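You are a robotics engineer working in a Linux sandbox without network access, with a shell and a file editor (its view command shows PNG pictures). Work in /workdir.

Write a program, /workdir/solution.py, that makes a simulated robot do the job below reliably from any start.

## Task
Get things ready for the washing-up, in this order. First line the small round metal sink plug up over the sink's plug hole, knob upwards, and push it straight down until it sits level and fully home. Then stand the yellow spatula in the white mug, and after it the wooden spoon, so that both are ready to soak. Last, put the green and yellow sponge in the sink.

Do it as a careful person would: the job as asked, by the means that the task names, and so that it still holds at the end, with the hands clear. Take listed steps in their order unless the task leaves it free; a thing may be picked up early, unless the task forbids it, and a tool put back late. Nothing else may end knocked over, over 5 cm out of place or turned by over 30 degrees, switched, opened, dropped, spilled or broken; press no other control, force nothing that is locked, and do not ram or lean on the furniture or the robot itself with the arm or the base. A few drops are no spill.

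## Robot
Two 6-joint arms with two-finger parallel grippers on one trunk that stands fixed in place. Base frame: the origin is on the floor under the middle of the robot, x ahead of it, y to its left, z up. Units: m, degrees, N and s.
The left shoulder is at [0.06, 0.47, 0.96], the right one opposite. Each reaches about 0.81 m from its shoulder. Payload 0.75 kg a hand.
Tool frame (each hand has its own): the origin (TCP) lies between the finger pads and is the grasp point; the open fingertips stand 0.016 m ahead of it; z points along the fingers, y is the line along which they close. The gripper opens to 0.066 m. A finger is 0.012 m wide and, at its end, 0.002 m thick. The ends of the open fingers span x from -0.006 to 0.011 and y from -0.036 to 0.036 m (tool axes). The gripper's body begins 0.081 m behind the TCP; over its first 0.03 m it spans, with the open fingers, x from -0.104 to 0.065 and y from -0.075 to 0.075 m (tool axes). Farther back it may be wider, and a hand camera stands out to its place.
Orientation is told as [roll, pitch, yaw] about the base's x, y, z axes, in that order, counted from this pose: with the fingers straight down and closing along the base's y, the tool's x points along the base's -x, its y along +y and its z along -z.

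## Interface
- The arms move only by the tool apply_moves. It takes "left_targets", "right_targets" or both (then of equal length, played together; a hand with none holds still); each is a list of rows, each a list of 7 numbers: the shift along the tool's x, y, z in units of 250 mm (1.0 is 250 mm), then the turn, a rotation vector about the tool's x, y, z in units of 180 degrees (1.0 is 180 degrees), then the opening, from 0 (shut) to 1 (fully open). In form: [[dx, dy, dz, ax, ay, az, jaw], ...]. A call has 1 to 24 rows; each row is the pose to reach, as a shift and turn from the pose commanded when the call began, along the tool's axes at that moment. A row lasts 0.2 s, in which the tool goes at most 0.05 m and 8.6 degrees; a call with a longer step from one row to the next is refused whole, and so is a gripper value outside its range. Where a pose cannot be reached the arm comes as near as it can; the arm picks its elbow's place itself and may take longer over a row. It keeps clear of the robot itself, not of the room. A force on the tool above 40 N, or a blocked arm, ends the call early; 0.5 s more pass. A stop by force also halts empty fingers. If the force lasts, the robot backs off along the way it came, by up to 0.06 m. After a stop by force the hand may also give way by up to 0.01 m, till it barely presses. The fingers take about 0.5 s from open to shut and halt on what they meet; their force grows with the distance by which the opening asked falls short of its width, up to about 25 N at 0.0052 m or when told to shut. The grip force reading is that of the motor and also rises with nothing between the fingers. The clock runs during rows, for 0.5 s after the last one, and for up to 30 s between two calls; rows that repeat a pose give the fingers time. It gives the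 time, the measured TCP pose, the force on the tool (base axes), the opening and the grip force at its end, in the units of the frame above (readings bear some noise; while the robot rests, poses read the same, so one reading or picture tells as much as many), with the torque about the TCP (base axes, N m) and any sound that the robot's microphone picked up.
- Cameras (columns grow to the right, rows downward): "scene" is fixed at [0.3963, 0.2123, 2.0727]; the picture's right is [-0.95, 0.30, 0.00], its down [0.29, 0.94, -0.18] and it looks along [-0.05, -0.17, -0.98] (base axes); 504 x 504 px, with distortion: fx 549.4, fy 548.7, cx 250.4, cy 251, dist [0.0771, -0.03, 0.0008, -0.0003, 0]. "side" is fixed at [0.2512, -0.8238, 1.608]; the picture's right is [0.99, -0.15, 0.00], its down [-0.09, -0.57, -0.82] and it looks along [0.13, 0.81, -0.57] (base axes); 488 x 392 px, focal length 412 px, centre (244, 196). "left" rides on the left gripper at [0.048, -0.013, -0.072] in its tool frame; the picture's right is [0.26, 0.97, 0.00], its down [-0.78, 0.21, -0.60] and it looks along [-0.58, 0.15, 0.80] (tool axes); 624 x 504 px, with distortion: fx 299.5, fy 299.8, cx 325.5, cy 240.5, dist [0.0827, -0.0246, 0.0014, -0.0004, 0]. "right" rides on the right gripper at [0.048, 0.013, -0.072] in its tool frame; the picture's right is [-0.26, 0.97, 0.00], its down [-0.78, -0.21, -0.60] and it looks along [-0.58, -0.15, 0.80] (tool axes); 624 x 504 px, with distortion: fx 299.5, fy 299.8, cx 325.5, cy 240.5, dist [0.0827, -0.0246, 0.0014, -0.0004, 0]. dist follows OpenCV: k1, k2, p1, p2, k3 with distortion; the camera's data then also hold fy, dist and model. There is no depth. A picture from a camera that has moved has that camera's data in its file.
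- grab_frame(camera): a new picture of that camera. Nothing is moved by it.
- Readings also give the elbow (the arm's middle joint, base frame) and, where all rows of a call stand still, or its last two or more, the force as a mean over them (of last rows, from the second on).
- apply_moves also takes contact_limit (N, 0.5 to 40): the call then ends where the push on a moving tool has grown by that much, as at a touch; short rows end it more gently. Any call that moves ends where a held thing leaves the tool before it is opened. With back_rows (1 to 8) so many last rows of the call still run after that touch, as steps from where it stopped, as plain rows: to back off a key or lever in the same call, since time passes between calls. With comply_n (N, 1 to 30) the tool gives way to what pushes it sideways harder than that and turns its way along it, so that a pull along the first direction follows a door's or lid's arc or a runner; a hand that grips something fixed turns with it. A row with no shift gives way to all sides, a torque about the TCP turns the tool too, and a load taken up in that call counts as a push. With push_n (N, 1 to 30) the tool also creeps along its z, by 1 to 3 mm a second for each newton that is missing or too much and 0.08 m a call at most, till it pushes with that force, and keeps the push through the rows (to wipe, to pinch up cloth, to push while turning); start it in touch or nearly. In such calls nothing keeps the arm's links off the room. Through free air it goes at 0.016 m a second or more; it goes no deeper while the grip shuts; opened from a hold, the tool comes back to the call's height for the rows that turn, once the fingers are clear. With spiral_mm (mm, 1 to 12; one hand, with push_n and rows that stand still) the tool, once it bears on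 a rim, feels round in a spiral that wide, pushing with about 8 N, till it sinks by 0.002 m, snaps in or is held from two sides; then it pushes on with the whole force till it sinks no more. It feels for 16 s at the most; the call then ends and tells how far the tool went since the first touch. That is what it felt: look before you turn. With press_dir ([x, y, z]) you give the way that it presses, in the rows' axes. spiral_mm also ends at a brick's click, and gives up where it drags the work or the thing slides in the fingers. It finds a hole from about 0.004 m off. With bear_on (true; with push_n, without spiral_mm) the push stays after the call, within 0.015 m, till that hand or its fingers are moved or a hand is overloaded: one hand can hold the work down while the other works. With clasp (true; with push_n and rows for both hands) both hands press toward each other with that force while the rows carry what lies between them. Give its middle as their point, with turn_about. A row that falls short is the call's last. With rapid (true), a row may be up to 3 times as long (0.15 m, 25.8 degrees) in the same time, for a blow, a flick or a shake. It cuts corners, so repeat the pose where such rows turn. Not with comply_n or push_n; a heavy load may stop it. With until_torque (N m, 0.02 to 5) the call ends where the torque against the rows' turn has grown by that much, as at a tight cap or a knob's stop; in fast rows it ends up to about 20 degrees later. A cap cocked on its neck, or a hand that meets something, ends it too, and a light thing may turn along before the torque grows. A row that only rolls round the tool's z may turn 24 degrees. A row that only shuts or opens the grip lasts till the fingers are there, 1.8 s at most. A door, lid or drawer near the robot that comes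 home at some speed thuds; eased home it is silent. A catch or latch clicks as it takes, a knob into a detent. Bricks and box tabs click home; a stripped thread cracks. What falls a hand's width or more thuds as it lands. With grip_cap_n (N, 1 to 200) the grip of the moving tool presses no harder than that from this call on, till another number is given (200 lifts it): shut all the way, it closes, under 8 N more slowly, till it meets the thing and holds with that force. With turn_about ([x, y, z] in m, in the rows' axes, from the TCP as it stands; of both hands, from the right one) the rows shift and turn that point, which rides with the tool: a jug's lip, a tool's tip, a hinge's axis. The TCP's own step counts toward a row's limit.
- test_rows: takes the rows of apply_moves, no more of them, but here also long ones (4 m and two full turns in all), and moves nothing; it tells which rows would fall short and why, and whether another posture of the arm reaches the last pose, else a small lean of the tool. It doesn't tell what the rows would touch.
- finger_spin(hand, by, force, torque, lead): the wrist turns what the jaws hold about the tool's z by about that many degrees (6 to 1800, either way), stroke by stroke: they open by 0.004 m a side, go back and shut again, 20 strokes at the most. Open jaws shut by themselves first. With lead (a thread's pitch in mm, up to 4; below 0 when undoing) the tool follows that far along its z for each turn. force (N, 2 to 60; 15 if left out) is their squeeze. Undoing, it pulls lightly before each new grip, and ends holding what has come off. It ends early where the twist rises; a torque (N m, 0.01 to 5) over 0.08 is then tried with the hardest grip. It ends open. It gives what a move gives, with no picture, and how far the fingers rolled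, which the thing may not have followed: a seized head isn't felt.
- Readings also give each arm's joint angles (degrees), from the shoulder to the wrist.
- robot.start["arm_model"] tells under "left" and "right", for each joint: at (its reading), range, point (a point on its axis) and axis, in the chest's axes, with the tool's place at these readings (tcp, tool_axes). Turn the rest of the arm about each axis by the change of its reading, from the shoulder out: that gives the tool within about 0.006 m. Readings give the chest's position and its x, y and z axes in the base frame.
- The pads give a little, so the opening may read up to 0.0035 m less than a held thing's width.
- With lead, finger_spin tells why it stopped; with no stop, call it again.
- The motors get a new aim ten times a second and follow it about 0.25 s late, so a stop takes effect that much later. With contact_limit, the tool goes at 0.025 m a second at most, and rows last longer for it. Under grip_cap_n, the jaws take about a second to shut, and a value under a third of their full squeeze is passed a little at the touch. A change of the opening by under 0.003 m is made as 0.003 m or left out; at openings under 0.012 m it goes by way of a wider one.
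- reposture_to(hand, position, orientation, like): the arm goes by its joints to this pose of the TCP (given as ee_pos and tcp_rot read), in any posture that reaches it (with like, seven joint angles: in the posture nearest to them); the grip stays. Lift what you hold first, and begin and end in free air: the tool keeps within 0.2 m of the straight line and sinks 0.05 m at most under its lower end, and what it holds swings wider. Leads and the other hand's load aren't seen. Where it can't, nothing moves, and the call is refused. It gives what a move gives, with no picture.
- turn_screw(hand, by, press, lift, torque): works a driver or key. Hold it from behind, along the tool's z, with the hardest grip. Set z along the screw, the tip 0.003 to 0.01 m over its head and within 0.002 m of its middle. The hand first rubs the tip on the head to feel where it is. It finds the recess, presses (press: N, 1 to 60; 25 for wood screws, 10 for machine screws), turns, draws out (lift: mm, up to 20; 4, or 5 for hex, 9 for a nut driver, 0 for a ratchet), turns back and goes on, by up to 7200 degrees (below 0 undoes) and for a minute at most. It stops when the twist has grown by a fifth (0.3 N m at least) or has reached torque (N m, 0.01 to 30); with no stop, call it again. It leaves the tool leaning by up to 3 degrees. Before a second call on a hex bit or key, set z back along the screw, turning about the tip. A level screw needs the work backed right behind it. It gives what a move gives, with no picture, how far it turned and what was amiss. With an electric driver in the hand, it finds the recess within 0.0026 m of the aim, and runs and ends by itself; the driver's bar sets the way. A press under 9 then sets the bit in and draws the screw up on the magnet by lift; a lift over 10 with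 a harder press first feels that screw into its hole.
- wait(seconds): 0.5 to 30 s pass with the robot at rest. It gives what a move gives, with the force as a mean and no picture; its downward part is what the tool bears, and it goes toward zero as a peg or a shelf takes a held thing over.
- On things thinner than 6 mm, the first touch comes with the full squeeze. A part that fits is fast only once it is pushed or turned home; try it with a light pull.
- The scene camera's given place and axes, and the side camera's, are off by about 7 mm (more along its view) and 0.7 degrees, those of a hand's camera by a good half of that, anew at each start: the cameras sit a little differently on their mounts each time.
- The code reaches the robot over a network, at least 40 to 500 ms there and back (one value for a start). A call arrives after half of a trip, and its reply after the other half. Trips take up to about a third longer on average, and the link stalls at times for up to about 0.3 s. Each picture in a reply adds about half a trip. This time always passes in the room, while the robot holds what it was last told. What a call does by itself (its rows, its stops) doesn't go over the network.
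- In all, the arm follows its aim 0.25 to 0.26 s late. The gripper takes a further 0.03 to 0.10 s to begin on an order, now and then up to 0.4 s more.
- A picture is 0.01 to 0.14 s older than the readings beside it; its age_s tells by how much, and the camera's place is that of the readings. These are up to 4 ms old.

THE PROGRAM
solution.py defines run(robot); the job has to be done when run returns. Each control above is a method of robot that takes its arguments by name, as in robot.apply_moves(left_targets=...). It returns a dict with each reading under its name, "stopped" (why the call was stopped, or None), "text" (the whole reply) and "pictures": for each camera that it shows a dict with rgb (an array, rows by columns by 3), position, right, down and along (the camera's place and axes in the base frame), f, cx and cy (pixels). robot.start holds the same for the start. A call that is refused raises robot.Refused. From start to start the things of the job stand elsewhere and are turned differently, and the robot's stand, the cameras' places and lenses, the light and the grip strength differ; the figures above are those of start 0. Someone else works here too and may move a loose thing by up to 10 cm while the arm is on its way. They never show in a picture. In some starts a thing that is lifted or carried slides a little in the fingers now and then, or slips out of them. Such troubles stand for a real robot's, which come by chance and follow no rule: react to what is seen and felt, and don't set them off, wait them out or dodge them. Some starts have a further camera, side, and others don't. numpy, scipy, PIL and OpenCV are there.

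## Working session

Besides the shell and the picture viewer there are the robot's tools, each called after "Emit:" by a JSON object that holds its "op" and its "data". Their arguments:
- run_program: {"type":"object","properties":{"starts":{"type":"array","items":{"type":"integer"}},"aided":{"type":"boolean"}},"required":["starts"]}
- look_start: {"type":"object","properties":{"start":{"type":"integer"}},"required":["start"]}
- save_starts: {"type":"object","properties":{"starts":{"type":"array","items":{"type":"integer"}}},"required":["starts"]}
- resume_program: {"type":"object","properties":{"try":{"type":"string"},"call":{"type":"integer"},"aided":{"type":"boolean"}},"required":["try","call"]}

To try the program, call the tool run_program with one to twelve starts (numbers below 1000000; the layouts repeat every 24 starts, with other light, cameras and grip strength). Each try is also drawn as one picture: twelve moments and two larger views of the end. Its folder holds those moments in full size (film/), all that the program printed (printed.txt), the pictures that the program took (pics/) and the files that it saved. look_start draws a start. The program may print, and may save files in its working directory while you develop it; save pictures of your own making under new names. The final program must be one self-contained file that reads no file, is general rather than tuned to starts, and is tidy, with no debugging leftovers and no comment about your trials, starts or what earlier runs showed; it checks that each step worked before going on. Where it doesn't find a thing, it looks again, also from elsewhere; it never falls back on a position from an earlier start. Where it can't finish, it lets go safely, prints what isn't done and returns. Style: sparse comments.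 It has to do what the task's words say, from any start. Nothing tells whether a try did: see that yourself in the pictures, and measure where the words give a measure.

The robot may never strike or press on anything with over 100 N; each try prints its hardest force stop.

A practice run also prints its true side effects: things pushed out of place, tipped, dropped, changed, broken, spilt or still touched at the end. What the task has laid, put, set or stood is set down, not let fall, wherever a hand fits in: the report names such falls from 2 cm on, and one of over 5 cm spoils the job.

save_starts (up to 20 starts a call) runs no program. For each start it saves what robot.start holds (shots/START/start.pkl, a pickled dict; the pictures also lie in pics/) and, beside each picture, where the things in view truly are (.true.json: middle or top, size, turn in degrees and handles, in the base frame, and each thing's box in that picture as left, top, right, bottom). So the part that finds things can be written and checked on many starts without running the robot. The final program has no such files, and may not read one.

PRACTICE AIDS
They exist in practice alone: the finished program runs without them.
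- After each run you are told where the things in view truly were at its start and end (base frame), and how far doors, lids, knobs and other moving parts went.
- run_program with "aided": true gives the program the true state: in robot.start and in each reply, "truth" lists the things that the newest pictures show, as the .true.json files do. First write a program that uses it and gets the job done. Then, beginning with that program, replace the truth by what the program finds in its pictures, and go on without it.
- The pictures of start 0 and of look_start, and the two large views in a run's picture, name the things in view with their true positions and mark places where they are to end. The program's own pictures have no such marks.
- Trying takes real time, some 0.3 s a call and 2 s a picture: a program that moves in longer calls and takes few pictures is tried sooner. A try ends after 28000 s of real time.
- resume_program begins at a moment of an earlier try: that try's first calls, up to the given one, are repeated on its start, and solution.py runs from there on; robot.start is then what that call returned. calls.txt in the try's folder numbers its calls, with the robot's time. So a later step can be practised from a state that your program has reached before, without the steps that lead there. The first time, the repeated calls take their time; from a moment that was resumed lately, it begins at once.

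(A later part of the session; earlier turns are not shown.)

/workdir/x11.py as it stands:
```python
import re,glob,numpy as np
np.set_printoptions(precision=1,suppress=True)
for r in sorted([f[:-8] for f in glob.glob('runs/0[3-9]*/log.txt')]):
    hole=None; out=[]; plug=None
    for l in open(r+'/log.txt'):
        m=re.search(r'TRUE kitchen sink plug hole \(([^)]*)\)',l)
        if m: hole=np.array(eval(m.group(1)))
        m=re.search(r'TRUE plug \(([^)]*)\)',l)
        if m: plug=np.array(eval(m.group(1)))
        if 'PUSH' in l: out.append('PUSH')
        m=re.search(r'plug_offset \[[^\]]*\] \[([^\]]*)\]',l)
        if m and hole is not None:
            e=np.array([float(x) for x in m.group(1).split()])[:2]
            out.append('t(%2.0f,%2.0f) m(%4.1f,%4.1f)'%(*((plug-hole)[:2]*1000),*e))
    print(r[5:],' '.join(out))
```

```bash
cd /workdir && ls && cat mk.sh && wc -l src/*.py && python3 x11.py | grep ^038
```

```text
__pycache__
lay.pkl
lay.py
m1.py
mk.sh
mont.py
mounts.pkl
o1
o2
off.py
pics
runs
shots
sm.sh
solution.py
src
src_bak1
src_bak2
src_bak3
src_bak4
start0
sub.py
summ.py
t1.py
t10.py
t11.py
t12.py
t13.py
t14.py
t15.py
t16.py
t17.py
t18.py
t19.py
t2.py
t3.py
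t4.py
t5.py
t6.py
t7.py
t8.py
t9.py
u1.py
u2.py
u3.py
u4.py
v
vw.py
vw2.py
w1.py
w2.py
w3.py
x1.py
x10.py
x11.py
x12.py
x13.py
x14.py
x15.py
x16.py
x17.py
x2.py
x3.py
x4.py
x5.py
x6.py
x7.py
x8.py
x9.py
y1.py
y2.py
y3.py
y4.py
y5.py
y6.py
y7.py
#!/bin/bash
cat src/a_core.py src/b_see.py src/c_room.py src/d_job.py src/e_steps.py "$@" > solution.py; python3 -m py_compile solution.py
   567 src/a_core.py
   311 src/b_see.py
    37 src/base0.py
    60 src/bk.py
    65 src/c_room.py
   240 src/d_job.py
    72 src/dev.py
   441 src/e_steps.py
    19 src/exp1.py
    15 src/exp10.py
    26 src/exp11.py
    24 src/exp12.py
    44 src/exp13.py
    16 src/exp14.py
     6 src/exp15.py
    34 src/exp2.py
    26 src/exp3.py
    29 src/exp4.py
    41 src/exp5.py
    17 src/exp6.py
    13 src/exp7.py
    32 src/exp8.py
    19 src/exp9.py
    23 src/kin0.py
    68 src/vis0.py
  2245 total
038_start60 t(-4, 1) m(-5.0,-0.6) t(-1,-2) m(-2.1,-2.9) t(-2, 1) m(-2.5,-0.6) PUSH t(-1, 0) m(-2.1,-0.4)
038_start61 t(-2, 0) m(-2.1,-0.7) PUSH t(-3, 1) m(-1.0, 0.9)
038_start69 t( 3,-1) m( 1.5,-1.3) PUSH t( 4,-1) m( 5.0,-1.4) t(-4,-2) m(-4.3,-1.2) t(-3,-2) m(-3.0,-1.4) PUSH t(-4,-2) m(-3.8,-1.8)
038_start73 t( 1,-1) m( 2.4, 0.4) t( 0,-1) m( 1.0,-0.0) PUSH t(-1,-1) m(-3.6,-1.7) t( 0, 0) m(-0.8, 0.7) PUSH t( 1, 0) m( 1.2, 0.8)
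038_start75 t(-3, 1) m(-3.0, 0.2) PUSH t(-2, 1) m(-2.4, 2.2)
```

```bash
cd /workdir && cat src/a_core.py src/b_see.py
```

```text
"""Plug the sink, stand the spatula and the spoon in the mug, put the sponge in the sink.

All places are kept in the frame of the scene camera's picture of the worktop. The hand cameras
are tied to it by the grain of the stone, and to the fingers by their outline.
"""
from itertools import product

import cv2
import numpy as np
from scipy.linalg import block_diag
from scipy.optimize import least_squares
from scipy.spatial.transform import Rotation

TOP = 0.910
FLOOR = 0.740
BOTTOM, RIM = TOP + 0.008, TOP + 0.095
UP = np.array([0.0, 0.0, 1.0])
rad = np.radians
norm = np.linalg.norm


class Trouble(Exception):
    pass


# ---------------------------------------------------------------- geometry

def turn(v):
    return cv2.Rodrigues(np.asarray(v, float))[0]


def turn_of(R):
    return Rotation.from_matrix(R).as_rotvec()


def rz(a):
    c, s = np.cos(a), np.sin(a)
    return np.array([[c, -s, 0], [s, c, 0], [0, 0, 1]])


def ry(a):
    c, s = np.cos(a), np.sin(a)
    return np.array([[c, 0, s], [0, 1, 0], [-s, 0, c]])


def aim(yaw, tilt=0.0):
    """Tool axes with the fingers tilted from straight down toward the heading yaw."""
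    return rz(yaw) @ ry(np.pi - tilt)


def heading(a):
    return np.array([np.cos(a), np.sin(a), 0.0])


def bearing(v):
    return np.arctan2(v[1], v[0])


def wrap(a):
    return (a + np.pi) % (2 * np.pi) - np.pi


def unit(v):
    return v / (norm(v, axis=-1, keepdims=True) + 1e-12)


def cross(a, b):
    return a[..., [1, 2, 0]] * b[..., [2, 0, 1]] - a[..., [2, 0, 1]] * b[..., [1, 2, 0]]


def at(p, z):
    return np.array([p[0], p[1], z])


def sample(img, uv):
    uv = np.asarray(uv, np.float32)
    flat = uv.reshape(-1, 2)
    rows = np.pad(flat, ((0, -len(flat) % 512), (0, 0))).reshape(-1, 512, 2)
    out = cv2.remap(img, rows, None, cv2.INTER_LINEAR, borderMode=cv2.BORDER_REPLICATE)
    return out.reshape((-1,) + img.shape[2:])[:len(flat)].reshape(uv.shape[:-1] + img.shape[2:])


def blur(img, sigma):
    return cv2.GaussianBlur(img.astype(np.float32), (0, 0), sigma)


# ---------------------------------------------------------------- cameras

class View:
    def __init__(self, pic):
        self.rgb = np.ascontiguousarray(pic["rgb"][..., :3])
        self.h, self.w = self.rgb.shape[:2]
        self.p = np.array(pic["position"], float)
        u, _, v = np.linalg.svd(np.array([pic["right"], pic["down"], pic["along"]], float).T)
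        self.R = u @ v
        self.K = np.array([[pic["f"], 0, pic["cx"]], [0, pic.get("fy", pic["f"]), pic["cy"]], [0, 0, 1.0]])
        self.dist = np.array(pic.get("dist", np.zeros(5)), float)
        self.free = np.ones((self.h, self.w), np.float32)
        self.grey = blur(self.rgb.mean(2), 0.7)

    def project(self, P):
        Q = (np.asarray(P, float) - self.p) @ self.R
        z = np.maximum(Q[..., 2], 1e-4)
        x, y = Q[..., 0] / z, Q[..., 1] / z
        r2 = x * x + y * y
        shrink = np.sqrt(np.minimum(1, 2.6 / (r2 + 1e-12)))
        x, y, r2 = x * shrink, y * shrink, np.minimum(r2, 2.6)
        k1, k2, p1, p2, k3 = self.dist
        g = 1 + r2 * (k1 + r2 * (k2 + r2 * k3))
        u = self.K[0, 0] * (x * g + 2 * p1 * x * y + p2 * (r2 + 2 * x * x)) + self.K[0, 2]
        v = self.K[1, 1] * (y * g + p1 * (r2 + 2 * y * y) + 2 * p2 * x * y) + self.K[1, 2]
        return np.stack([u, v], -1)

    def rays(self, uv):
        uv = np.asarray(uv, float).reshape(-1, 1, 2)
        n = cv2.undistortPointsIter(uv, self.K, self.dist, None, None, (3, 20, 1e-6)).reshape(-1, 2)
        return np.c_[n, np.ones(len(n))] @ self.R.T

    def sees(self, uv, margin=1):
        inside = ((uv[..., 0] >= margin) & (uv[..., 0] <= self.w - 1 - margin)
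                  & (uv[..., 1] >= margin) & (uv[..., 1] <= self.h - 1 - margin))
        return inside & (sample(self.free, uv) > 0.9)

    def hide(self, P):
        cv2.fillConvexPoly(self.free, cv2.convexHull(np.round(self.project(P)).astype(np.int32)), 0)

    def plan(self, grid, z, img=None):
        """The picture as seen from above on the level z, and where it is valid."""
        uv = self.project(grid.points(z)).astype(np.float32)
        size = uv.shape[1::-1]
        fine = cv2.resize(uv, (size[0] * 3, size[1] * 3))
        out = cv2.remap(self.rgb if img is None else img, fine, None, cv2.INTER_LINEAR,
                        borderMode=cv2.BORDER_REPLICATE)
        return cv2.resize(out, size, interpolation=cv2.INTER_AREA), self.sees(uv)


class Grid:
    def __init__(self, low, high, step):
        self.low, self.step = np.array(low[:2], float), step
        self.shape = tuple(int(n) for n in np.ceil((np.array(high[:2]) - self.low) / step))

    def points(self, z):
        i, j = np.indices(self.shape)
        return np.stack([self.low[0] + i * self.step, self.low[1] + j * self.step, np.full(self.shape, z)], -1)

    def place(self, ij):
        return self.low + np.asarray(ij) * self.step


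def edge_points(img, uv, normal, reach, least, sign=1):
    """The strongest step of img along each normal; sign 0 takes steps of either sense."""
    s = np.arange(-reach - 1.5, reach + 1.6, 0.5)
    across, along = uv[:, None] + normal[:, None] * s[None, :, None], normal[:, None, ::-1] * [1, -1]
    line = sum(sample(img, across + t * along) for t in (-2, 0, 2)) / 3
    d = line[:, 2:] - line[:, :-2]
    sign = np.reshape(sign, (-1, 1))
    d = np.where(sign == 0, np.abs(d), d * sign)
    s = s[1:-1]
    k = (d * (1 - 0.3 * (s / (reach + 1)) ** 2))[:, 2:-2].argmax(1) + 2
    i = np.arange(len(k))
    w = np.maximum(np.stack([d[i, k + j] for j in range(-2, 3)], 1), 0) ** 2
    off = s[k] + (w * np.arange(-2, 3) * 0.5).sum(1) / (w.sum(1) + 1e-9)
    return uv + normal * off[:, None], d[i, k] > least


def normals(view, P, T):
    uv = view.project(P)
    t = unit(view.project(P + 1e-4 * T) - uv)
    return uv, np.stack([-t[..., 1], t[..., 0]], -1)


def grain(img):
    g = np.log(img.astype(np.float32) + 12)
    return blur(g, 0.7) - blur(g, 3.5)


def speckle(plan):
    """How grainy a plan view is, in the direction in which it is least so."""
    g = np.log(plan.astype(np.float32).mean(2) + 12)
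    return np.sqrt(np.maximum(cv2.cornerMinEigenVal(g, 5, ksize=3), 0))


def grain_matches(view, scene, grid, reach):
    """Pairs of worktop points: where the hand camera puts a patch, and where the scene camera does."""
    ref = grain(scene.plan(grid, TOP)[0])
    img, ok = view.plan(grid, TOP)
    h = 7
    ok &= norm(grid.points(TOP) - view.p, axis=-1) < 3.2 * (view.p[2] - TOP)
    ok = cv2.erode(ok.astype(np.uint8), np.ones((2 * h + 1, 2 * h + 1), np.uint8)) > 0
    ok &= cv2.blur((speckle(img) > 0.06).astype(np.float32), (2 * h + 3, 2 * h + 3)) > 0.93
    img = grain(img)
    m = h + reach
    ok[:m], ok[-m - 1:], ok[:, :m], ok[:, -m - 1:] = False, False, False, False
    stride = int(np.clip(np.sqrt(ok.sum() / 260), 4, 12))
    pairs = []
    for i, j in np.argwhere(ok[::stride, ::stride]) * stride:
        c = cv2.matchTemplate(ref[i - m:i + m + 1, j - m:j + m + 1], img[i - h:i + h + 1, j - h:j + h + 1],
                              cv2.TM_CCOEFF_NORMED)
        _, best, _, (b, a) = cv2.minMaxLoc(c)
        if best < 0.5 or min(a, b) < 1 or max(a, b) >= 2 * reach:
            continue
        da = 0.5 * (c[a - 1, b] - c[a + 1, b]) / min(c[a - 1, b] + c[a + 1, b] - 2 * best, -1e-6)
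        db = 0.5 * (c[a, b - 1] - c[a, b + 1]) / min(c[a, b - 1] + c[a, b + 1] - 2 * best, -1e-6)
        pairs.append([grid.place((i, j)), grid.place((i + a + da - reach, j + b + db - reach))])
    return np.array(pairs).reshape(-1, 2, 2), stride


def register(view, scene, tcp, cov):
    """Shift and turn (about tcp) that put the view in the scene's frame, and what is known of it."""
    p0, R0 = view.p, view.R
    middle = p0 + 0.1 * R0[:, 2]
    grid = Grid(middle - 0.27, middle + 0.27, 0.002)
    prior = np.linalg.cholesky(np.linalg.inv(cov)).T
    x = np.zeros(6)
    wide = 26 if np.sqrt(cov.diagonal()[:2].max()) > 0.006 else 10
    for reach, tol in ((wide, 3.5), (5, 2.0), (3, 1.3)):
        pairs, stride = grain_matches(view, scene, grid, reach)
        keep = None
        if len(pairs) >= 14:
            keep = cv2.estimateAffine2D(pairs[:, 0] * 1000, pairs[:, 1] * 1000, ransacReprojThreshold=tol)[1]
        if keep is None or keep.sum() < max(14, 0.12 * len(pairs)):
            view.p, view.R = p0, R0
            return None
        pairs = pairs[keep.ravel() > 0]
        rays = (np.c_[pairs[:, 0], np.full(len(pairs), TOP)] - view.p) @ view.R @ R0.T
        sigma = 0.0004 * max(1.0, 12 / stride)

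        def misfit(x):
            E = turn(x[3:])
            p, d = tcp + x[:3] + E @ (p0 - tcp), rays @ E.T
            e = (p + d * ((TOP - p[2]) / d[:, 2:]))[:, :2] - pairs[:, 1]
            return np.r_[e.ravel() / sigma, prior @ x]

        fit = least_squares(misfit, x, loss="soft_l1", x_scale=0.001)
        x = fit.x
        view.p, view.R = tcp + x[:3] + turn(x[3:]) @ (p0 - tcp), turn(x[3:]) @ R0
    if norm(prior @ x) > 9 or np.median(np.abs(fit.fun[:-6])) * sigma > 0.0006:
        view.p, view.R = p0, R0
        return None
    J = fit.jac[:-6]
    info = J.T @ J + np.diag([1 / 0.05 ** 2] * 3 + [1 / 0.2 ** 2] * 3)
    return x + np.linalg.solve(info, prior.T @ prior @ x), np.linalg.inv(info)


# Outline of an open finger in the tool's axes: back edge, end, front edge.
FINGER = np.array([[[0.0155, 0.0508, -0.020], [0.0083, 0.0350, 0.016]],
                   [[0.0083, 0.0331, 0.016], [-0.0015, 0.0330, 0.016]],
                   [[-0.0015, 0.0330, 0.016], [-0.0255, 0.0397, -0.050]]])


def fit_mount(view):
    """Corrects a view that is given in the tool's axes by the outline of the open fingers."""
    P, T = [], []
    for side in (1, -1):
        for (a, b), t in zip(FINGER * [1, side, 1], (np.linspace(0.1, 0.9, 14), np.linspace(0.3, 0.8, 5),
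                                                     np.linspace(0.1, 0.9, 14))):
            P += list(a + (b - a) * t[:, None])
            T += [unit(b - a) * side] * len(t)
    P, T = np.array(P), np.array(T)
    p0, R0 = view.p, view.R
    n = normals(view, P, T)[1]
    dark = blur(view.grey < 50, 3)
    span = np.arange(-13.5, 13.6, 1.5) / 1000
    shifts = np.stack(np.meshgrid(span, span, span), -1).reshape(-1, 3)
    uv = view.project(P - shifts[:, None])
    x = np.r_[shifts[(sample(dark, uv - 5 * n) - sample(dark, uv + 5 * n)).mean(1).argmax()], 0, 0, 0]

    def outline(x):
        view.p, view.R = p0 + x[:3], turn(x[3:]) @ R0
        return normals(view, P, T)

    for reach in (12, 6, 3):
        uv, n = outline(x)
        e, ok = edge_points(view.grey, uv, n, reach, 5)
        ok &= view.sees(uv, reach) & (sample(view.grey, e - 4 * n) < 65)

        def misfit(x):
            uv, n = outline(x)
            return np.r_[((e - uv) * n).sum(1)[ok] / 0.3, x[:3] / 0.004, x[3:] / 0.005]

        fit = least_squares(misfit, x, loss="cauchy", f_scale=reach / 2, x_scale=0.001)
        x = fit.x
    outline(x)
    return (np.abs(fit.fun[:-6]) < 2.5).sum() >= 0.65 * len(P)


def finger_mask(view, width):
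    """1 where the fingers don't hide the room; the view is given in the tool's axes."""
    free = np.ones((view.h, view.w), np.float32)
    shape = np.array([[0.0083, 0.033, 0.016], [0.0083, 0.035, 0.016], [-0.0015, 0.033, 0.016],
                      [0.0155, 0.051, -0.020], [0.024, 0.068, -0.045], [0.022, 0.036, -0.05],
                      [-0.0255, 0.0397, -0.05], [-0.036, 0.042, -0.08], [-0.03, 0.07, -0.08]])
    shape[:, 1] += (width - 0.066) / 2
    for side in (1, -1):
        S = shape * [1, side, 1]
        for a in S:
            for b in S:
                t = np.linspace(0, 1, 6)[:, None]
                uv = view.project(np.r_[a + (b - a) * t, [S.mean(0)]])
                cv2.fillConvexPoly(free, cv2.convexHull(np.round(uv).astype(np.int32)), 0)
    return cv2.erode(free, np.ones((7, 7), np.uint8))


# ---------------------------------------------------------------- arms

OPEN = 0.066
UPPER, FORE, HAND, BEND = 0.3059, 0.300, 0.200, rad(11.3)
LOW = rad([-170, -100, 35, -168, 12, -171])
HIGH = rad([170, 67, 165, 168, 121, 171])
GIVE = np.array([0, 0.083, 0.038, 0.05, 0.074, 0])
SMOOTH = np.array([0.001] * 3 + [0.005] * 3) ** 2


def softness(q):
    """How far each joint's aim stands from the joint under its weight, and by friction to either side."""
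    a, b, c = np.sin([q[1] + BEND, q[1] + q[2], q[1] + q[2] + q[4]])
    return (rad([0, -0.83 * a - 0.89 * b - 0.27 * c, -0.06 * a - 0.25 * b - 0.07 * c, 0, 0, 0]),
            rad([0.17, 0.67 + 0.5 * abs(a), 0.42, 0.23, 0.12, 0.15]))


class Arm:
    """One arm. Joint angles are those read, mirrored on the left; poses are true ones."""

    def __init__(self, robot, hand, shared):
        self.robot, self.hand, self.shared = robot, hand, shared
        self.side = 1 if hand == "left" else -1
        self.sign = np.array([-1, 1, 1, -1, 1, -1.0]) if hand == "left" else np.ones(6)
        self.shoulder = np.array(robot.start["arm_model"][hand]["point"][1]) + robot.start["chest position"]
        self.lead = np.zeros(6)
        self.jaw = 1.0
        self.thing = self.held = self.taken = None
        self.tone = None
        self.mount = None
        self.mounted = False
        self.fixes = []

    def read(self, name):
        return self.shared["reading"][f"{self.hand}_{name}"]

    def holds(self):
        if self.read("width") < 0.002 or self.jaw > 0:
            self.thing = None
        return self.thing is not None

    def load(self, q):
        if self.thing is None:
            return np.zeros((0, 4))
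        p, R = self.pose(q)
        return self.thing.balls(p + R @ self.held[0], R @ self.held[1])

    @property
    def q(self):
        q = rad(np.delete(self.read("joint angles"), 2)) * self.sign
        p, _, axes, points = self.chain(q)
        J = cross(axes, p - points).T
        return q + J.T @ np.linalg.solve(J @ J.T + 0.01 * np.eye(3), self.read("ee_pos") - p)

    def chain(self, q):
        A = rz(q[0])
        elbow = self.shoulder + A @ ry(q[1] + BEND)[:, 2] * UPPER
        B = A @ ry(q[1] + q[2])
        wrist = elbow + B[:, 2] * FORE
        C = B @ rz(q[3])
        R = C @ ry(q[4]) @ rz(q[5])
        axes = np.array([UP, A[:, 1], A[:, 1], B[:, 2], C[:, 1], R[:, 2]])
        return wrist + R[:, 2] * HAND, R, axes, np.array([self.shoulder, self.shoulder, elbow, wrist, wrist, wrist])

    def inverse(self, p, R):
        w = p - HAND * R[:, 2] - self.shoulder
        e = np.arccos(np.clip((w @ w - UPPER ** 2 - FORE ** 2) / (2 * UPPER * FORE), -1, 1))
        a = np.arctan2(norm(w[:2]), w[2]) - np.arctan2(FORE * np.sin(e), UPPER + FORE * np.cos(e))
        M = (rz(bearing(w)) @ ry(a + e)).T @ R
        return np.array([bearing(w), a - BEND, e + BEND, np.arctan2(M[1, 2], M[0, 2]),
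                         np.arccos(np.clip(M[2, 2], -1, 1)), np.arctan2(M[2, 1], -M[2, 0])])

    # The error of the read pose: offsets of the joints and of the scene's frame, and a smooth rest.
    def causes(self, q):
< truncated lines 378-601 >
...reen(view):
    red, blue, light = hues(view)
    return ramp(-red, 0.25, 0.38) * ramp(-blue, -0.35, -0.15) * ramp(blue, -1.0, -0.7) * ramp(light, -1.2, -0.8)


def foam(view):
    return ramp(yellow(view, 0.4), 0.1, 0.5)


def fit_outline(shots, outline, x0, sigma, reaches, least):
    """Moves a model until its outline lies on the edges of the shots, pairs of a view and an image.

    outline(x, view) gives points, tangents and the sense of the step. Also gives the share of the
    visible outline that fits, and the share of the outline that is visible.
    """
    x0, sigma = np.array(x0, float), np.array(sigma, float)
    x, fits, seen = x0, 0.0, 0.0
    for reach in reaches:
        edges, visible = [], []
        for view, img in shots:
            P, T, sense = outline(x, view)
            uv, n = normals(view, P, T)
            pixels = max(2.0, reach * view.K[0, 0] / norm(P.mean(0) - view.p))
            e, ok = edge_points(img, uv, n, pixels, least, sense)
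            visible.append(view.sees(uv, 3) & view.sees(e, 3))
            edges.append((view, e, n, ok & visible[-1]))

        def misfit(x):
            off = [((e - view.project(outline(x, view)[0])) * n).sum(1)[ok] for view, e, n, ok in edges]
            return np.concatenate(off)

        def weighted(x):
            off, soft = misfit(x), max(0.7, pixels / 4)
            return np.r_[np.sign(off) * soft * np.sqrt(np.log1p((off / soft) ** 2)), (x - x0) / sigma]

        visible = np.concatenate(visible)
        if sum(edge[3].sum() for edge in edges) < 8:
            return x0, 0.0, visible.mean()
        x = least_squares(weighted, x, x_scale=sigma, max_nfev=20).x
        fits, seen = (np.abs(misfit(x)) < max(1.0, pixels / 2.5)).sum() / visible.sum(), visible.mean()
    return x, fits, seen


def circles(middle, rings, R=np.eye(3), count=72):
    """The outline of rings, each a radius, a height and the sense of its step."""
    a = np.linspace(0, 2 * np.pi, count, endpoint=False)
    out, along = np.c_[np.cos(a), np.sin(a), 0 * a] @ R.T, np.c_[-np.sin(a), np.cos(a), 0 * a] @ R.T
    return (np.vstack([middle + r * out + z * R[:, 2] for r, z, _ in rings]), np.tile(along, (len(rings), 1)),
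            np.repeat([ring[2] for ring in rings], count))


class Round:
    """A round thing, known by the bands in which the brightness rises (1), falls (-1) or just steps (0)."""

    step, length = 0.002, 0.1

    def __init__(self, name, height, bands, rings, least):
        self.name, self.height, self.bands, self.rings, self.least = name, height, bands, rings, least

    def scores(self, view, grid, z):
        plan, ok = view.plan(grid, z + self.height)
        a, b = np.gradient(blur(np.log(plan.astype(np.float32).mean(2) + 12), 0.0012 / grid.step))
        size = np.hypot(a, b) + 13 * grid.step
        a, b = a / size * ok, b / size * ok
        h = int(0.05 / grid.step)
        i, j = np.mgrid[-h:h + 1, -h:h + 1]
        r, t = np.hypot(i, j) * grid.step, np.arctan2(j, i)
        signed, plain = np.zeros(r.shape), np.zeros(r.shape)
        for inner, outer, sense, weight in self.bands:
            w = ramp(r, inner - grid.step, inner) * ramp(-r, -outer - grid.step, -outer)
            signed += w / w.sum() * weight * sense
            plain += w / w.sum() * weight * (sense == 0)
        parts = ((a, signed * np.cos(t)), (b, signed * np.sin(t)),
                 (a * a - b * b, plain * np.cos(2 * t)), (2 * a * b, plain * np.sin(2 * t)))
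        return sum(cv2.filter2D(f, -1, k.astype(np.float32), borderType=cv2.BORDER_CONSTANT) for f, k in parts)

    def search(self, view, grid, z, allowed=True, angle=0.0):
        """Score and foot of the best match; the heading is only passed on."""
        score = np.where(allowed, self.scores(view, grid, z), -1)
        ij = np.unravel_index(score.argmax(), score.shape)
        return float(score[ij]), at(grid.place(ij), z), angle

    def refine(self, view, p, angle, slack):
        p, fits, seen = fit_outline([(view, np.log(view.grey + 12))], lambda x, _: circles(x, self.rings), p,
                                    [0.01, 0.01, slack], (0.004, 0.002, 0.001), 0.025)
        return p, angle, fits, seen


class Plug(Round):
    # Rings: radius, height, and the weights of an edge along the ring and of roughness on it.
    PROFILE = [(0.0334, 0.0047, 0.43, 0), (0.0268, 0.008, 0.23, 0), (0.022, 0.009, 0, -0.17),
               (0.018, 0.0098, 0, -0.17), (0.014, 0.0105, 0, -0.17), (0.0098, 0.021, 0.33, 0), (0.005, 0.026, 0, 0.15)]

    def balls(self, foot, R):
        return np.array([[*(foot + R @ (0.026 * heading(a) + 0.008 * UP)), 0.008] for a in rad(np.arange(0, 360, 45))])

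    def match(self, view, p, span):
        """Score and foot of the best place near p: edges on rim, crease and knob, and a smooth dome."""
        down, right = np.gradient(np.log(view.grey + 12))
        step = 0.0007 if span < 0.02 else 0.0012
        shifts = Grid((-span, -span), (span, span), step).points(0).reshape(-1, 3)
        knob, score = p + 0.021 * UP, 0
        for radius, z, edge, rough in self.PROFILE:
            P, T, _ = circles(p, [(radius, z, 0)], count=48)
            clear = (z > 0.02) | (norm(cross(P - knob, unit(knob - view.p)), axis=1) > 0.0125)
            n = normals(view, P[clear], T[clear])[1]
            uv = view.project(P[clear] + shifts[:, None])
            a, b, seen = sample(right, uv), sample(down, uv), view.sees(uv)
            across, along, power = a * n[:, 0] + b * n[:, 1], a * n[:, 1] - b * n[:, 0], a * a + b * b
            value = edge * (across ** 2 - along ** 2) / (power + 0.02 ** 2) + rough * power / (power + 0.04 ** 2)
            score += (value * seen).sum(1) / np.maximum(seen.sum(1), 24 if edge else 12)
        return float(score.max()), p + shifts[score.argmax()]

    def search(self, view, grid, z, allowed=True, angle=0.0):
        score, found = np.where(allowed, self.scores(view, grid, z), -1).astype(np.float32), []
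        for _ in range(4):
            i, j = np.unravel_index(score.argmax(), score.shape)
            fine, p = self.match(view, at(grid.place((i, j)), z), 0.008)
            found.append(((float(score[i, j]) + fine) / 2, p, angle))
            cv2.circle(score, (int(j), int(i)), int(0.015 / grid.step), -1, -1)
        return max(found, key=lambda f: f[0])


class Long:
    """A flat lying thing, known by its colour and by its half width along its length, head first."""

    step = 0.003

    def __init__(self, name, height, thick, colour, table, least):
        self.name, self.height, self.thick, self.colour, self.least = name, height, thick, colour, least
        self.s, self.half = np.array(table, float).T / 1000
        self.length = self.s[-1]

    def width(self, s):
        return np.interp(s, self.s, self.half)

    def template(self, angle, step):
        h = int((self.length / 2 + 0.025) / step)
        i, j = np.mgrid[-h:h + 1, -h:h + 1] * step
        s = self.length / 2 - (i * np.cos(angle) + j * np.sin(angle))
        out = np.maximum(np.abs(j * np.cos(angle) - i * np.sin(angle)) - self.width(s),
                         np.maximum(-s, s - self.length))
        weight = np.minimum(1, 0.012 / self.width(s))
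        inside, around = ramp(-out, 0, step) * weight, ramp(out, step, 2 * step) * ramp(-out, -0.014, -0.011)
        return (inside / inside.sum()).astype(np.float32), (around / around.sum()).astype(np.float32)

    def search(self, view, grid, z, allowed=True, angle=None):
        """Score, middle of the foot and heading of the head of the best match, near the angle if given."""
        plan, ok = view.plan(grid, z + self.height, self.colour(view))
        within, without = (plan - 0.4) * ok, (plan - 0.6) * ok

        def best(angles):
            found = []
            for a in angles:
                inside, around = self.template(a, grid.step)
                score = np.where(allowed, cv2.filter2D(within, -1, inside, borderType=cv2.BORDER_CONSTANT)
                                 - 0.67 * cv2.filter2D(without, -1, around, borderType=cv2.BORDER_CONSTANT), -1)
                ij = np.unravel_index(score.argmax(), score.shape)
                found.append((float(score[ij]), at(grid.place(ij), z), float(wrap(a))))
            return max(found, key=lambda f: f[0])

        if angle is not None:
            return best(angle + rad(np.arange(-6, 6.1, 1)))
        angle = best(rad(np.arange(0, 360, 5)))[2]
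        return best([angle + rad(a + b) for a in (0, 180) for b in np.arange(-3, 3.1, 1)])

    def axis(self, middle, R, s):
        return middle + np.multiply.outer(self.length / 2 - s, R[:, 0])

    def side(self, middle, R, view, s):
        """From the axis to the edge as the view sees it; R's x points to the head, its z is across the flat."""
        _, y, z = unit(cross(view.p - middle, R[:, 0])) @ R
        a, b = self.width(s), np.full(len(s), self.thick)
        return np.c_[0 * a, a * a * y, b * b * z] @ R.T / np.hypot(a * y, b * z)[:, None]

    def outline(self, middle, R, view):
        s, ends = np.linspace(0.003, self.length - 0.003, int(self.length / 0.004)), np.array([0, self.length])
        axis = self.axis(middle, R, s)
        side, ahead, behind, cap = (self.side(middle, R, view, t) for t in (s, s + 0.001, s - 0.001, ends))
        slope = (ahead - behind) / 0.002
        caps = self.axis(middle, R, ends)[:, None] + cap[:, None] * np.linspace(-0.8, 0.8, 11)[:, None]
        T = np.r_[slope - R[:, 0], slope + R[:, 0], np.repeat(cap * [[1], [-1]], 11, 0)]
        return np.r_[axis + side, axis - side, caps[0], caps[1]], unit(T), -1

    def refine(self, view, p, angle, slack):
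        x, fits, seen = fit_outline([(view, self.colour(view))],
                                    lambda x, v: self.outline(x[:3] + self.height * UP, rz(x[3]), v),
                                    np.r_[p, angle], [0.01, 0.01, slack, 0.1], (0.005, 0.003, 0.002), 0.08)
        return x[:3], x[3], fits, seen

    def balls(self, middle, R):
        s = np.linspace(0.6 * self.half.max(), self.length - max(0.008, 0.6 * self.half[-1]), int(self.length / 0.02))
        return np.c_[self.axis(middle, R, s), self.width(s)]

    def in_air(self, view, middle, R, pivot, slide):
        """Middle, axes and score of the thing where it may have slid so far and swung about the pivot."""
        img = self.colour(view, 0.8)

        def moved(x):
            E = turn(R @ x[3:])
            return pivot + E @ (middle + R @ x[:3] - pivot), E @ R

        soft, s = blur(img, 1.0), np.arange(0.002, self.length, 0.004)
        beyond = np.r_[-np.arange(0.004, 0.03, 0.002), self.length + np.arange(0.004, 0.03, 0.002)]
        weight = np.r_[np.ones(2 * len(s)), -np.ones(2 * len(s) + len(beyond))] / (2 * len(s))
        slides, depths = np.meshgrid(np.arange(-slide, slide + 0.001, 0.004), np.arange(-0.006, 0.007, 0.002))
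        shifts = np.c_[slides.ravel(), 0 * slides.ravel(), depths.ravel()]
        found = []
        for swing in rad(np.arange(-45, 45.1, 1.0)):
            p, E = moved(np.r_[0, 0, 0, 0, swing, 0])
            axis, side = self.axis(p, E, s), self.side(p, E, view, s)
            out = side + 0.005 * unit(side)
            P = np.r_[axis + 0.6 * side, axis - 0.6 * side, axis + out, axis - out, self.axis(p, E, beyond)]
            uv = view.project(P + (shifts @ E.T)[:, None])
            score = (sample(soft, uv) * view.sees(uv)) @ weight - 0.6 * norm(shifts, axis=1)
            found.append((float(score.max()), np.r_[shifts[score.argmax()], 0, swing, 0]))
        score, x = max(found, key=lambda f: f[0])
        x = fit_outline([(view, img)], lambda x, v: self.outline(*moved(x), v), x,
                        [0.0002 + slide / 9, 0.0002, 0.001, 0.03, 0.05, 0.002], (0.004, 0.002), 0.08)[0]
        return (*moved(x * [1, 0, 1, 0, 1, 0]), score)

    def in_mug(self, views, mug):
        """Middle, axes and score of the best match among the ways it can stand in the mug."""
        disc = Grid((-0.032, -0.032), (0.033, 0.033), 0.004).points(0).reshape(-1, 3)
        disc = disc[norm(disc, axis=1) < 0.033]
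        tips = np.repeat(at(mug, BOTTOM) + disc, len(disc), 0)
        ups = unit(np.tile(at(mug, RIM) + disc, (len(disc), 1)) - tips)
        P = tips[:, None] + ups[:, None] * np.linspace(0.11, self.length - 0.03, 10)[:, None]
        total, count = 0, 0
        for view in views:
            uv = view.project(P)
            seen, img = view.sees(uv), self.colour(view, 0.8)
            total += (sample(np.minimum(1, 1.3 * blur(img, 1.0)), uv) * seen).sum(1)
            count += seen.sum(1)
        score = total / np.maximum(count, 8 * len(views))
        k = score.argmax()
        z = unit(cross(cross(UP, ups[k] + [1e-6, 0, 0]), ups[k]))
        return tips[k] + ups[k] * self.length / 2, np.c_[-ups[k], cross(ups[k], z), z], float(score[k])


class Sponge(Long):
    """Lies with its green or its yellow face up, or stands on its side."""

    def __init__(self):
        flat, on_side = [(0, 30.5), (91, 30.5)], [(0, 16.5), (91, 16.5)]
        super().__init__("sponge", 0.032, 0.0005, green, flat, 0.6)
        self.looks = [Long(self.name, height, self.thick, colour, table, self.least) for height, colour, table in (
            (0.032, green, flat), (0.032, foam, flat),
            (0.058, lambda view: np.minimum(1, green(view) + foam(view)), on_side))]

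    def search(self, *args):
        return max((look.search(*args) for look in self.looks), key=lambda found: found[0])

    def refine(self, *args):
        return max((look.refine(*args) for look in self.looks), key=lambda found: found[2])


def handle_side(view, p):
    """The heading of the handle of the mug that stands at p."""
    angles = rad(np.arange(0, 360, 6))
    along = np.array([heading(a) for a in angles])[:, None]
    line = p + 0.075 * UP + along * np.linspace(0.052, 0.07, 6)[:, None]
    middle, a, b = (np.log(sample(view.grey, view.project(line + t * cross(UP, along))) + 12)
                    for t in (0, 0.015, -0.015))
    return angles[(middle.min(1) - (a + b).mean(1) / 2 + 0.5 * middle.mean(1)).argmax()]


HOLE = Round("plug hole", 0.0, [(0.019, 0.021, -1, 0.33), (0.028, 0.030, 1, 0.33), (0.044, 0.047, 1, 0.33)],
             [(0.0449, 0.0, 1)], 0.35)
PLUG = Plug("plug", 0.005, [(0.008, 0.013, 1, 0.25), (0.026, 0.034, -1, 0.45), (0.026, 0.035, 0, 0.6)],
            [(0.0334, 0.0047, 0)], 0.35)
MUG = Round("mug", 0.095, [(0.033, 0.035, 1, 0.4), (0.040, 0.042, -1, 0.4), (0.033, 0.042, 0, 0.3)],
            [(0.0353, 0.095, 1), (0.040, 0.095, -1)], 0.38)
SPATULA = Long("spatula", 0.0035, 0.0025, yellow, [(0, 16), (6, 22), (63, 22), (68, 16), (69, 8), (174, 6),
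                                                   (179, 11), (189, 15), (199, 11), (204, 3)], 0.5)
SPOON = Long("spoon", 0.007, 0.0055, wooden, [(0, 3), (4, 10), (12, 17), (26, 22.5), (43, 24.5), (60, 22.5),
                                              (74, 17), (82, 10), (88, 6), (299, 6)], 0.55)
SPONGE = Sponge()
```

```bash
cd /workdir && sed -n 370,567p src/a_core.py; sed -n 1,40p src/b_see.py
```

```text
        e = np.arccos(np.clip((w @ w - UPPER ** 2 - FORE ** 2) / (2 * UPPER * FORE), -1, 1))
        a = np.arctan2(norm(w[:2]), w[2]) - np.arctan2(FORE * np.sin(e), UPPER + FORE * np.cos(e))
        M = (rz(bearing(w)) @ ry(a + e)).T @ R
        return np.array([bearing(w), a - BEND, e + BEND, np.arctan2(M[1, 2], M[0, 2]),
                         np.arccos(np.clip(M[2, 2], -1, 1)), np.arctan2(M[2, 1], -M[2, 0])])

    # The error of the read pose: offsets of the joints and of the scene's frame, and a smooth rest.
    def causes(self, q):
        p, _, axes, points = self.chain(q)
        A = np.zeros((6, 14))
        A[:3, :6], A[3:, :6] = cross(axes, p - points).T, axes.T
        A[:3, 6:9] = np.eye(3)
        x, y, z = p - [0.4, 0, TOP]
        A[:, 9] = -y, x, 0, 0, 0, 1
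        A[:3, 10] = x, y, z
        A[:2, 11], A[:2, 12] = (x, -y), (y, x)
        A[:, 13] = A[:, 1] * norm((p - self.shoulder)[:2])
        return A * np.r_[rad([1.1, 0.7, 0.7, 2.5, 2.2, 2.2]), 0.014, 0.014, 0.003, 0.012, 0.01, 0.003, 0.003, 0.01]

    @staticmethod
    def nearness(qa, qb):
        return np.exp(-0.5 * np.sum(((qa - qb) / [0.7, 0.7, 0.7, 0.7, 0.7, 1.5]) ** 2, axis=-1))

    def kinship(self, qa, qb):
        return self.causes(qa) @ self.causes(qb).T + self.nearness(qa, qb) * np.diag(SMOOTH)

    def learn(self, q, error, cov):
        self.fixes = self.fixes[-24:] + [(q, error, cov + np.diag([0.0005 ** 2] * 3 + [0.002 ** 2] * 3))]
        self.postures = np.array([fix[0] for fix in self.fixes])
        A = np.vstack([self.causes(q) for q in self.postures])
        near = self.nearness(self.postures[:, None], self.postures)
        self.gain = np.linalg.inv(A @ A.T + np.kron(near, np.diag(SMOOTH)) + block_diag(*[f[2] for f in self.fixes]))
        weights = self.gain @ np.concatenate([fix[1] for fix in self.fixes])
        self.offsets, self.rests = A.T @ weights, weights.reshape(-1, 6) * SMOOTH

    def error(self, q):
        if not self.fixes:
            return np.zeros(6)
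        return self.causes(q) @ self.offsets + self.nearness(self.postures, q) @ self.rests

    def doubt(self, q):
        cov = self.kinship(q, q) + np.diag([0.001 ** 2] * 3 + [0.004 ** 2] * 3)
        if self.fixes:
            k = np.hstack([self.kinship(q, other) for other in self.postures])
            cov -= k @ self.gain @ k.T
        return cov

    def pose(self, q=None):
        q = self.q if q is None else q
        p, R = self.chain(q)[:2]
        e = self.error(q)
        return p + e[:3], turn(e[3:]) @ R

    def solve(self, p, R):
        q = self.inverse(p, R)
        for _ in range(2):
            e = self.error(q)
            q = self.inverse(p - e[:3], turn(-e[3:]) @ R)
        return q

    @staticmethod
    def spare(q):
        return min((q - LOW).min(), (HIGH - q).min())

    def call(self, name, **args):
        reply = getattr(self.robot, name)(**args)
        if "left_ee_pos" in reply:
            self.shared["reading"] = reply
        return reply

    def send(self, aimed, aims):
        p0, R0 = self.chain(aimed)[:2]
        rows = [[*map(float, R0.T @ (p - p0) / 0.25), *map(float, turn_of(R0.T @ R) / np.pi), self.jaw]
                for p, R in (self.chain(q)[:2] for q in aims)]
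        return self.call("apply_moves", **{self.hand + "_targets": rows})["stopped"]

    def follow(self, path, pace=1.0, share=1.0):
        """Runs through joint angles, leading each joint by its friction; gives the reason of a stop."""
        path = np.array([self.q] + list(path))
        leads, mark, way = [self.lead], path[0].copy(), np.zeros(6)
        for q in path[1:]:
            moved = np.abs(q - mark) > rad(0.05)
            way = np.where(moved, np.sign(q - mark), way)
            stick = softness(q)[1]
            leads.append(np.where(way == 0, leads[-1], way * np.clip(way * self.lead, share * stick, stick)))
            mark = np.where(moved, q, mark)
        aims = path + np.array(leads) + [softness(q)[0] for q in path]
        aimed = aims[0]
        poses = [self.chain(q)[:2] for q in aims]
        cost = np.cumsum([0] + [max(norm(b[0] - a[0]) / 0.04, norm(turn_of(a[1].T @ b[1])) / rad(7),
                                    np.abs(qb - qa).max() / rad(10), 1e-6)
                                for a, b, qa, qb in zip(poses, poses[1:], aims, aims[1:])]) / pace
        ease = np.array([0.0, 0.1, 0.4, 1.0])
        marks = np.r_[np.linspace(0, max(cost[-1] - 1, 0), int(np.ceil(max(cost[-1] - 1, 0))) + 1)[1:],
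                      cost[-1] - min(cost[-1], 1) * ease[2::-1]]
        aims = np.stack([np.interp(marks, cost, column) for column in aims.T], 1)
        for part in np.array_split(aims, int(np.ceil(len(aims) / 24))):
            stop = self.send(aimed, part)
            if stop:
                self.lead = np.zeros(6)
                return stop
            aimed = part[-1]
        q = self.q
        sag, stick = softness(q)
        slid = (q - path[0]) * way > rad(0.08)
        self.lead = np.where(slid, way * stick, np.clip(aimed - q - sag, -stick, stick))
        return None

    def line(self, p, R, start=None):
        p0, R0 = start or self.pose()
        w = turn_of(R @ R0.T)
        n = int(max(1, norm(p - p0) / 0.015, norm(w) / rad(5)))
        return [self.solve(p0 + (p - p0) * t, turn(w * t) @ R0) for t in np.arange(1, n + 1) / n]

    def arc(self, q, start=None):
        q0 = self.q if start is None else start
        n = int(max(1, np.abs(q - q0).max() / rad(4)))
        return [q0 + (q - q0) * t for t in np.arange(1, n + 1) / n]

    def settle(self, p, R, tol):
        for _ in range(5):
            p1, R1 = self.pose()
            twisted = norm(turn_of(R1 @ R.T)) > rad(1.5)
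            if norm(p1 - p) < tol and not twisted:
                break
            stop = self.follow([self.solve(p, R if twisted else R1)], share=0.6)
            if stop:
                return stop
        return None

    def go(self, p, R, pace=1.0, tol=None):
        for _ in range(3):
            stop = self.follow(self.line(p, R), pace) or (tol and self.settle(p, R, tol))
            if not (stop and "left the tool" in stop and self.holds()):
                break
        return stop

    def shift(self, step, pace=1.0, tol=None):
        p, R = self.pose()
        return self.go(p + step, R, pace, tol)

    def lower(self, p, R, beyond):
        """Comes down to a pose, or onto what lies in the way just above it."""
        for _ in range(3):
            stop = self.go(p - beyond * UP, R, 0.4)
            if stop or self.pose()[0][2] < p[2] + 0.002:
                break
        return stop

    def press(self):
        """Pushes straight down with some 20 N, each joint by its lever, and eases off."""
        q = self.q
        p, _, axes, points = self.chain(q)
        sag, stick = softness(q)
        aimed = q + sag + self.lead
        down = stick * [0, 1, 0, 0, 0, 0]
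        firm = q + sag + down - GIVE * cross(axes, p - points)[:, 2]
        self.lead = np.zeros(6)
        if not self.send(aimed, [aimed + (firm - aimed) * min(1, t) for t in np.linspace(0.1, 1.5, 11)]):
            self.lead = -0.9 * down
            easy = self.q + sag + self.lead
            self.send(firm, [firm + (easy - firm) * t for t in (0.15, 0.4, 0.65, 0.85, 1)])

    def grip(self, width):
        self.jaw = float(np.clip(width / OPEN, 0, 1))
        for _ in range(4):
            before = self.read("width")
            self.call("apply_moves", **{self.hand + "_targets": [[0] * 6 + [self.jaw]] * 2})
            if min(abs(self.read("width") - before), abs(self.read("width") - width)) < 0.002:
                break
        self.holds()
        return self.read("width")

    def look(self, fix=True):
        """A picture of the hand's camera, placed in the scene's frame."""
        self.call("wait", seconds=0.5)
        view = View(self.robot.grab_frame(camera=self.hand)["pictures"][self.hand])
        q = self.q
        if not self.mounted:
            p, R = self.chain(q)[:2]
            view.p, view.R = R.T @ (view.p - p), R.T @ view.R
            self.mount = view.p, view.R
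            if self.read("width") > 0.0645 and fit_mount(view):
                self.mount, self.mounted = (view.p, view.R), True
        view.p, view.R = self.mount
        view.free = finger_mask(view, self.read("width"))
        p, R = self.pose(q)
        view.p, view.R, view.fixed = p + R @ self.mount[0], R @ self.mount[1], False
        if fix and self.mounted:
            found = register(view, self.shared["scene"], p, self.doubt(q))
            if found:
                x, cov = found
                p0, R0 = self.chain(q)[:2]
                self.learn(q, np.r_[p + x[:3] - p0, turn_of(turn(x[3:]) @ R @ R0.T)], cov)
                view.fixed = True
        view.tool_R = view.R @ self.mount[1].T
        view.tool_p = view.p - view.tool_R @ self.mount[0]
        return view


# ---------------------------------------------------------------- finding things

def ramp(x, low, high):
    return np.clip((x - low) / (high - low), 0, 1)


def stone_tone(view, grid):
    """The usual log colour of the worktop, against which other colours are judged."""
    plan, ok = view.plan(grid, TOP)
    ok &= cv2.erode((speckle(plan) > 0.06).astype(np.uint8), np.ones((7, 7), np.uint8)) > 0
    return np.median(np.log(blur(plan, 1.5) + 8)[ok], axis=0) if ok.sum() > 200 else None


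def hues(view):
    g = np.log(blur(view.rgb, 0.6) + 8) - view.tone.astype(np.float32)
    return g[..., 0] - g[..., 1], g[..., 2] - g[..., 1], g[..., 1]


def yellow(view, shade=0.0):
    red, blue, light = hues(view)
    deep = ramp(-blue, 0.2, 0.6) * ramp(-red, -0.25, -0.08) * ramp(red, -0.55, -0.35) * ramp(light + shade, -0.3, 0.1)
    glaring = ramp(-blue, 0.06, 0.2) * ramp(-red, 0.03, 0.09) * ramp(red, -0.3, -0.2) * ramp(light, 0.55, 0.75)
    return np.maximum(deep, glaring)


def wooden(view, shade=0.4):
    red, blue, light = hues(view)
    return (ramp(red, 0.0, 0.09) * ramp(red - blue, 0.12, 0.32) * ramp(blue, -0.9, -0.65)
            * ramp(light + shade, -0.4, 0.1))


def green(view):
    red, blue, light = hues(view)
    return ramp(-red, 0.25, 0.38) * ramp(-blue, -0.35, -0.15) * ramp(blue, -1.0, -0.7) * ramp(light, -1.2, -0.8)


def foam(view):
    return ramp(yellow(view, 0.4), 0.1, 0.5)
```

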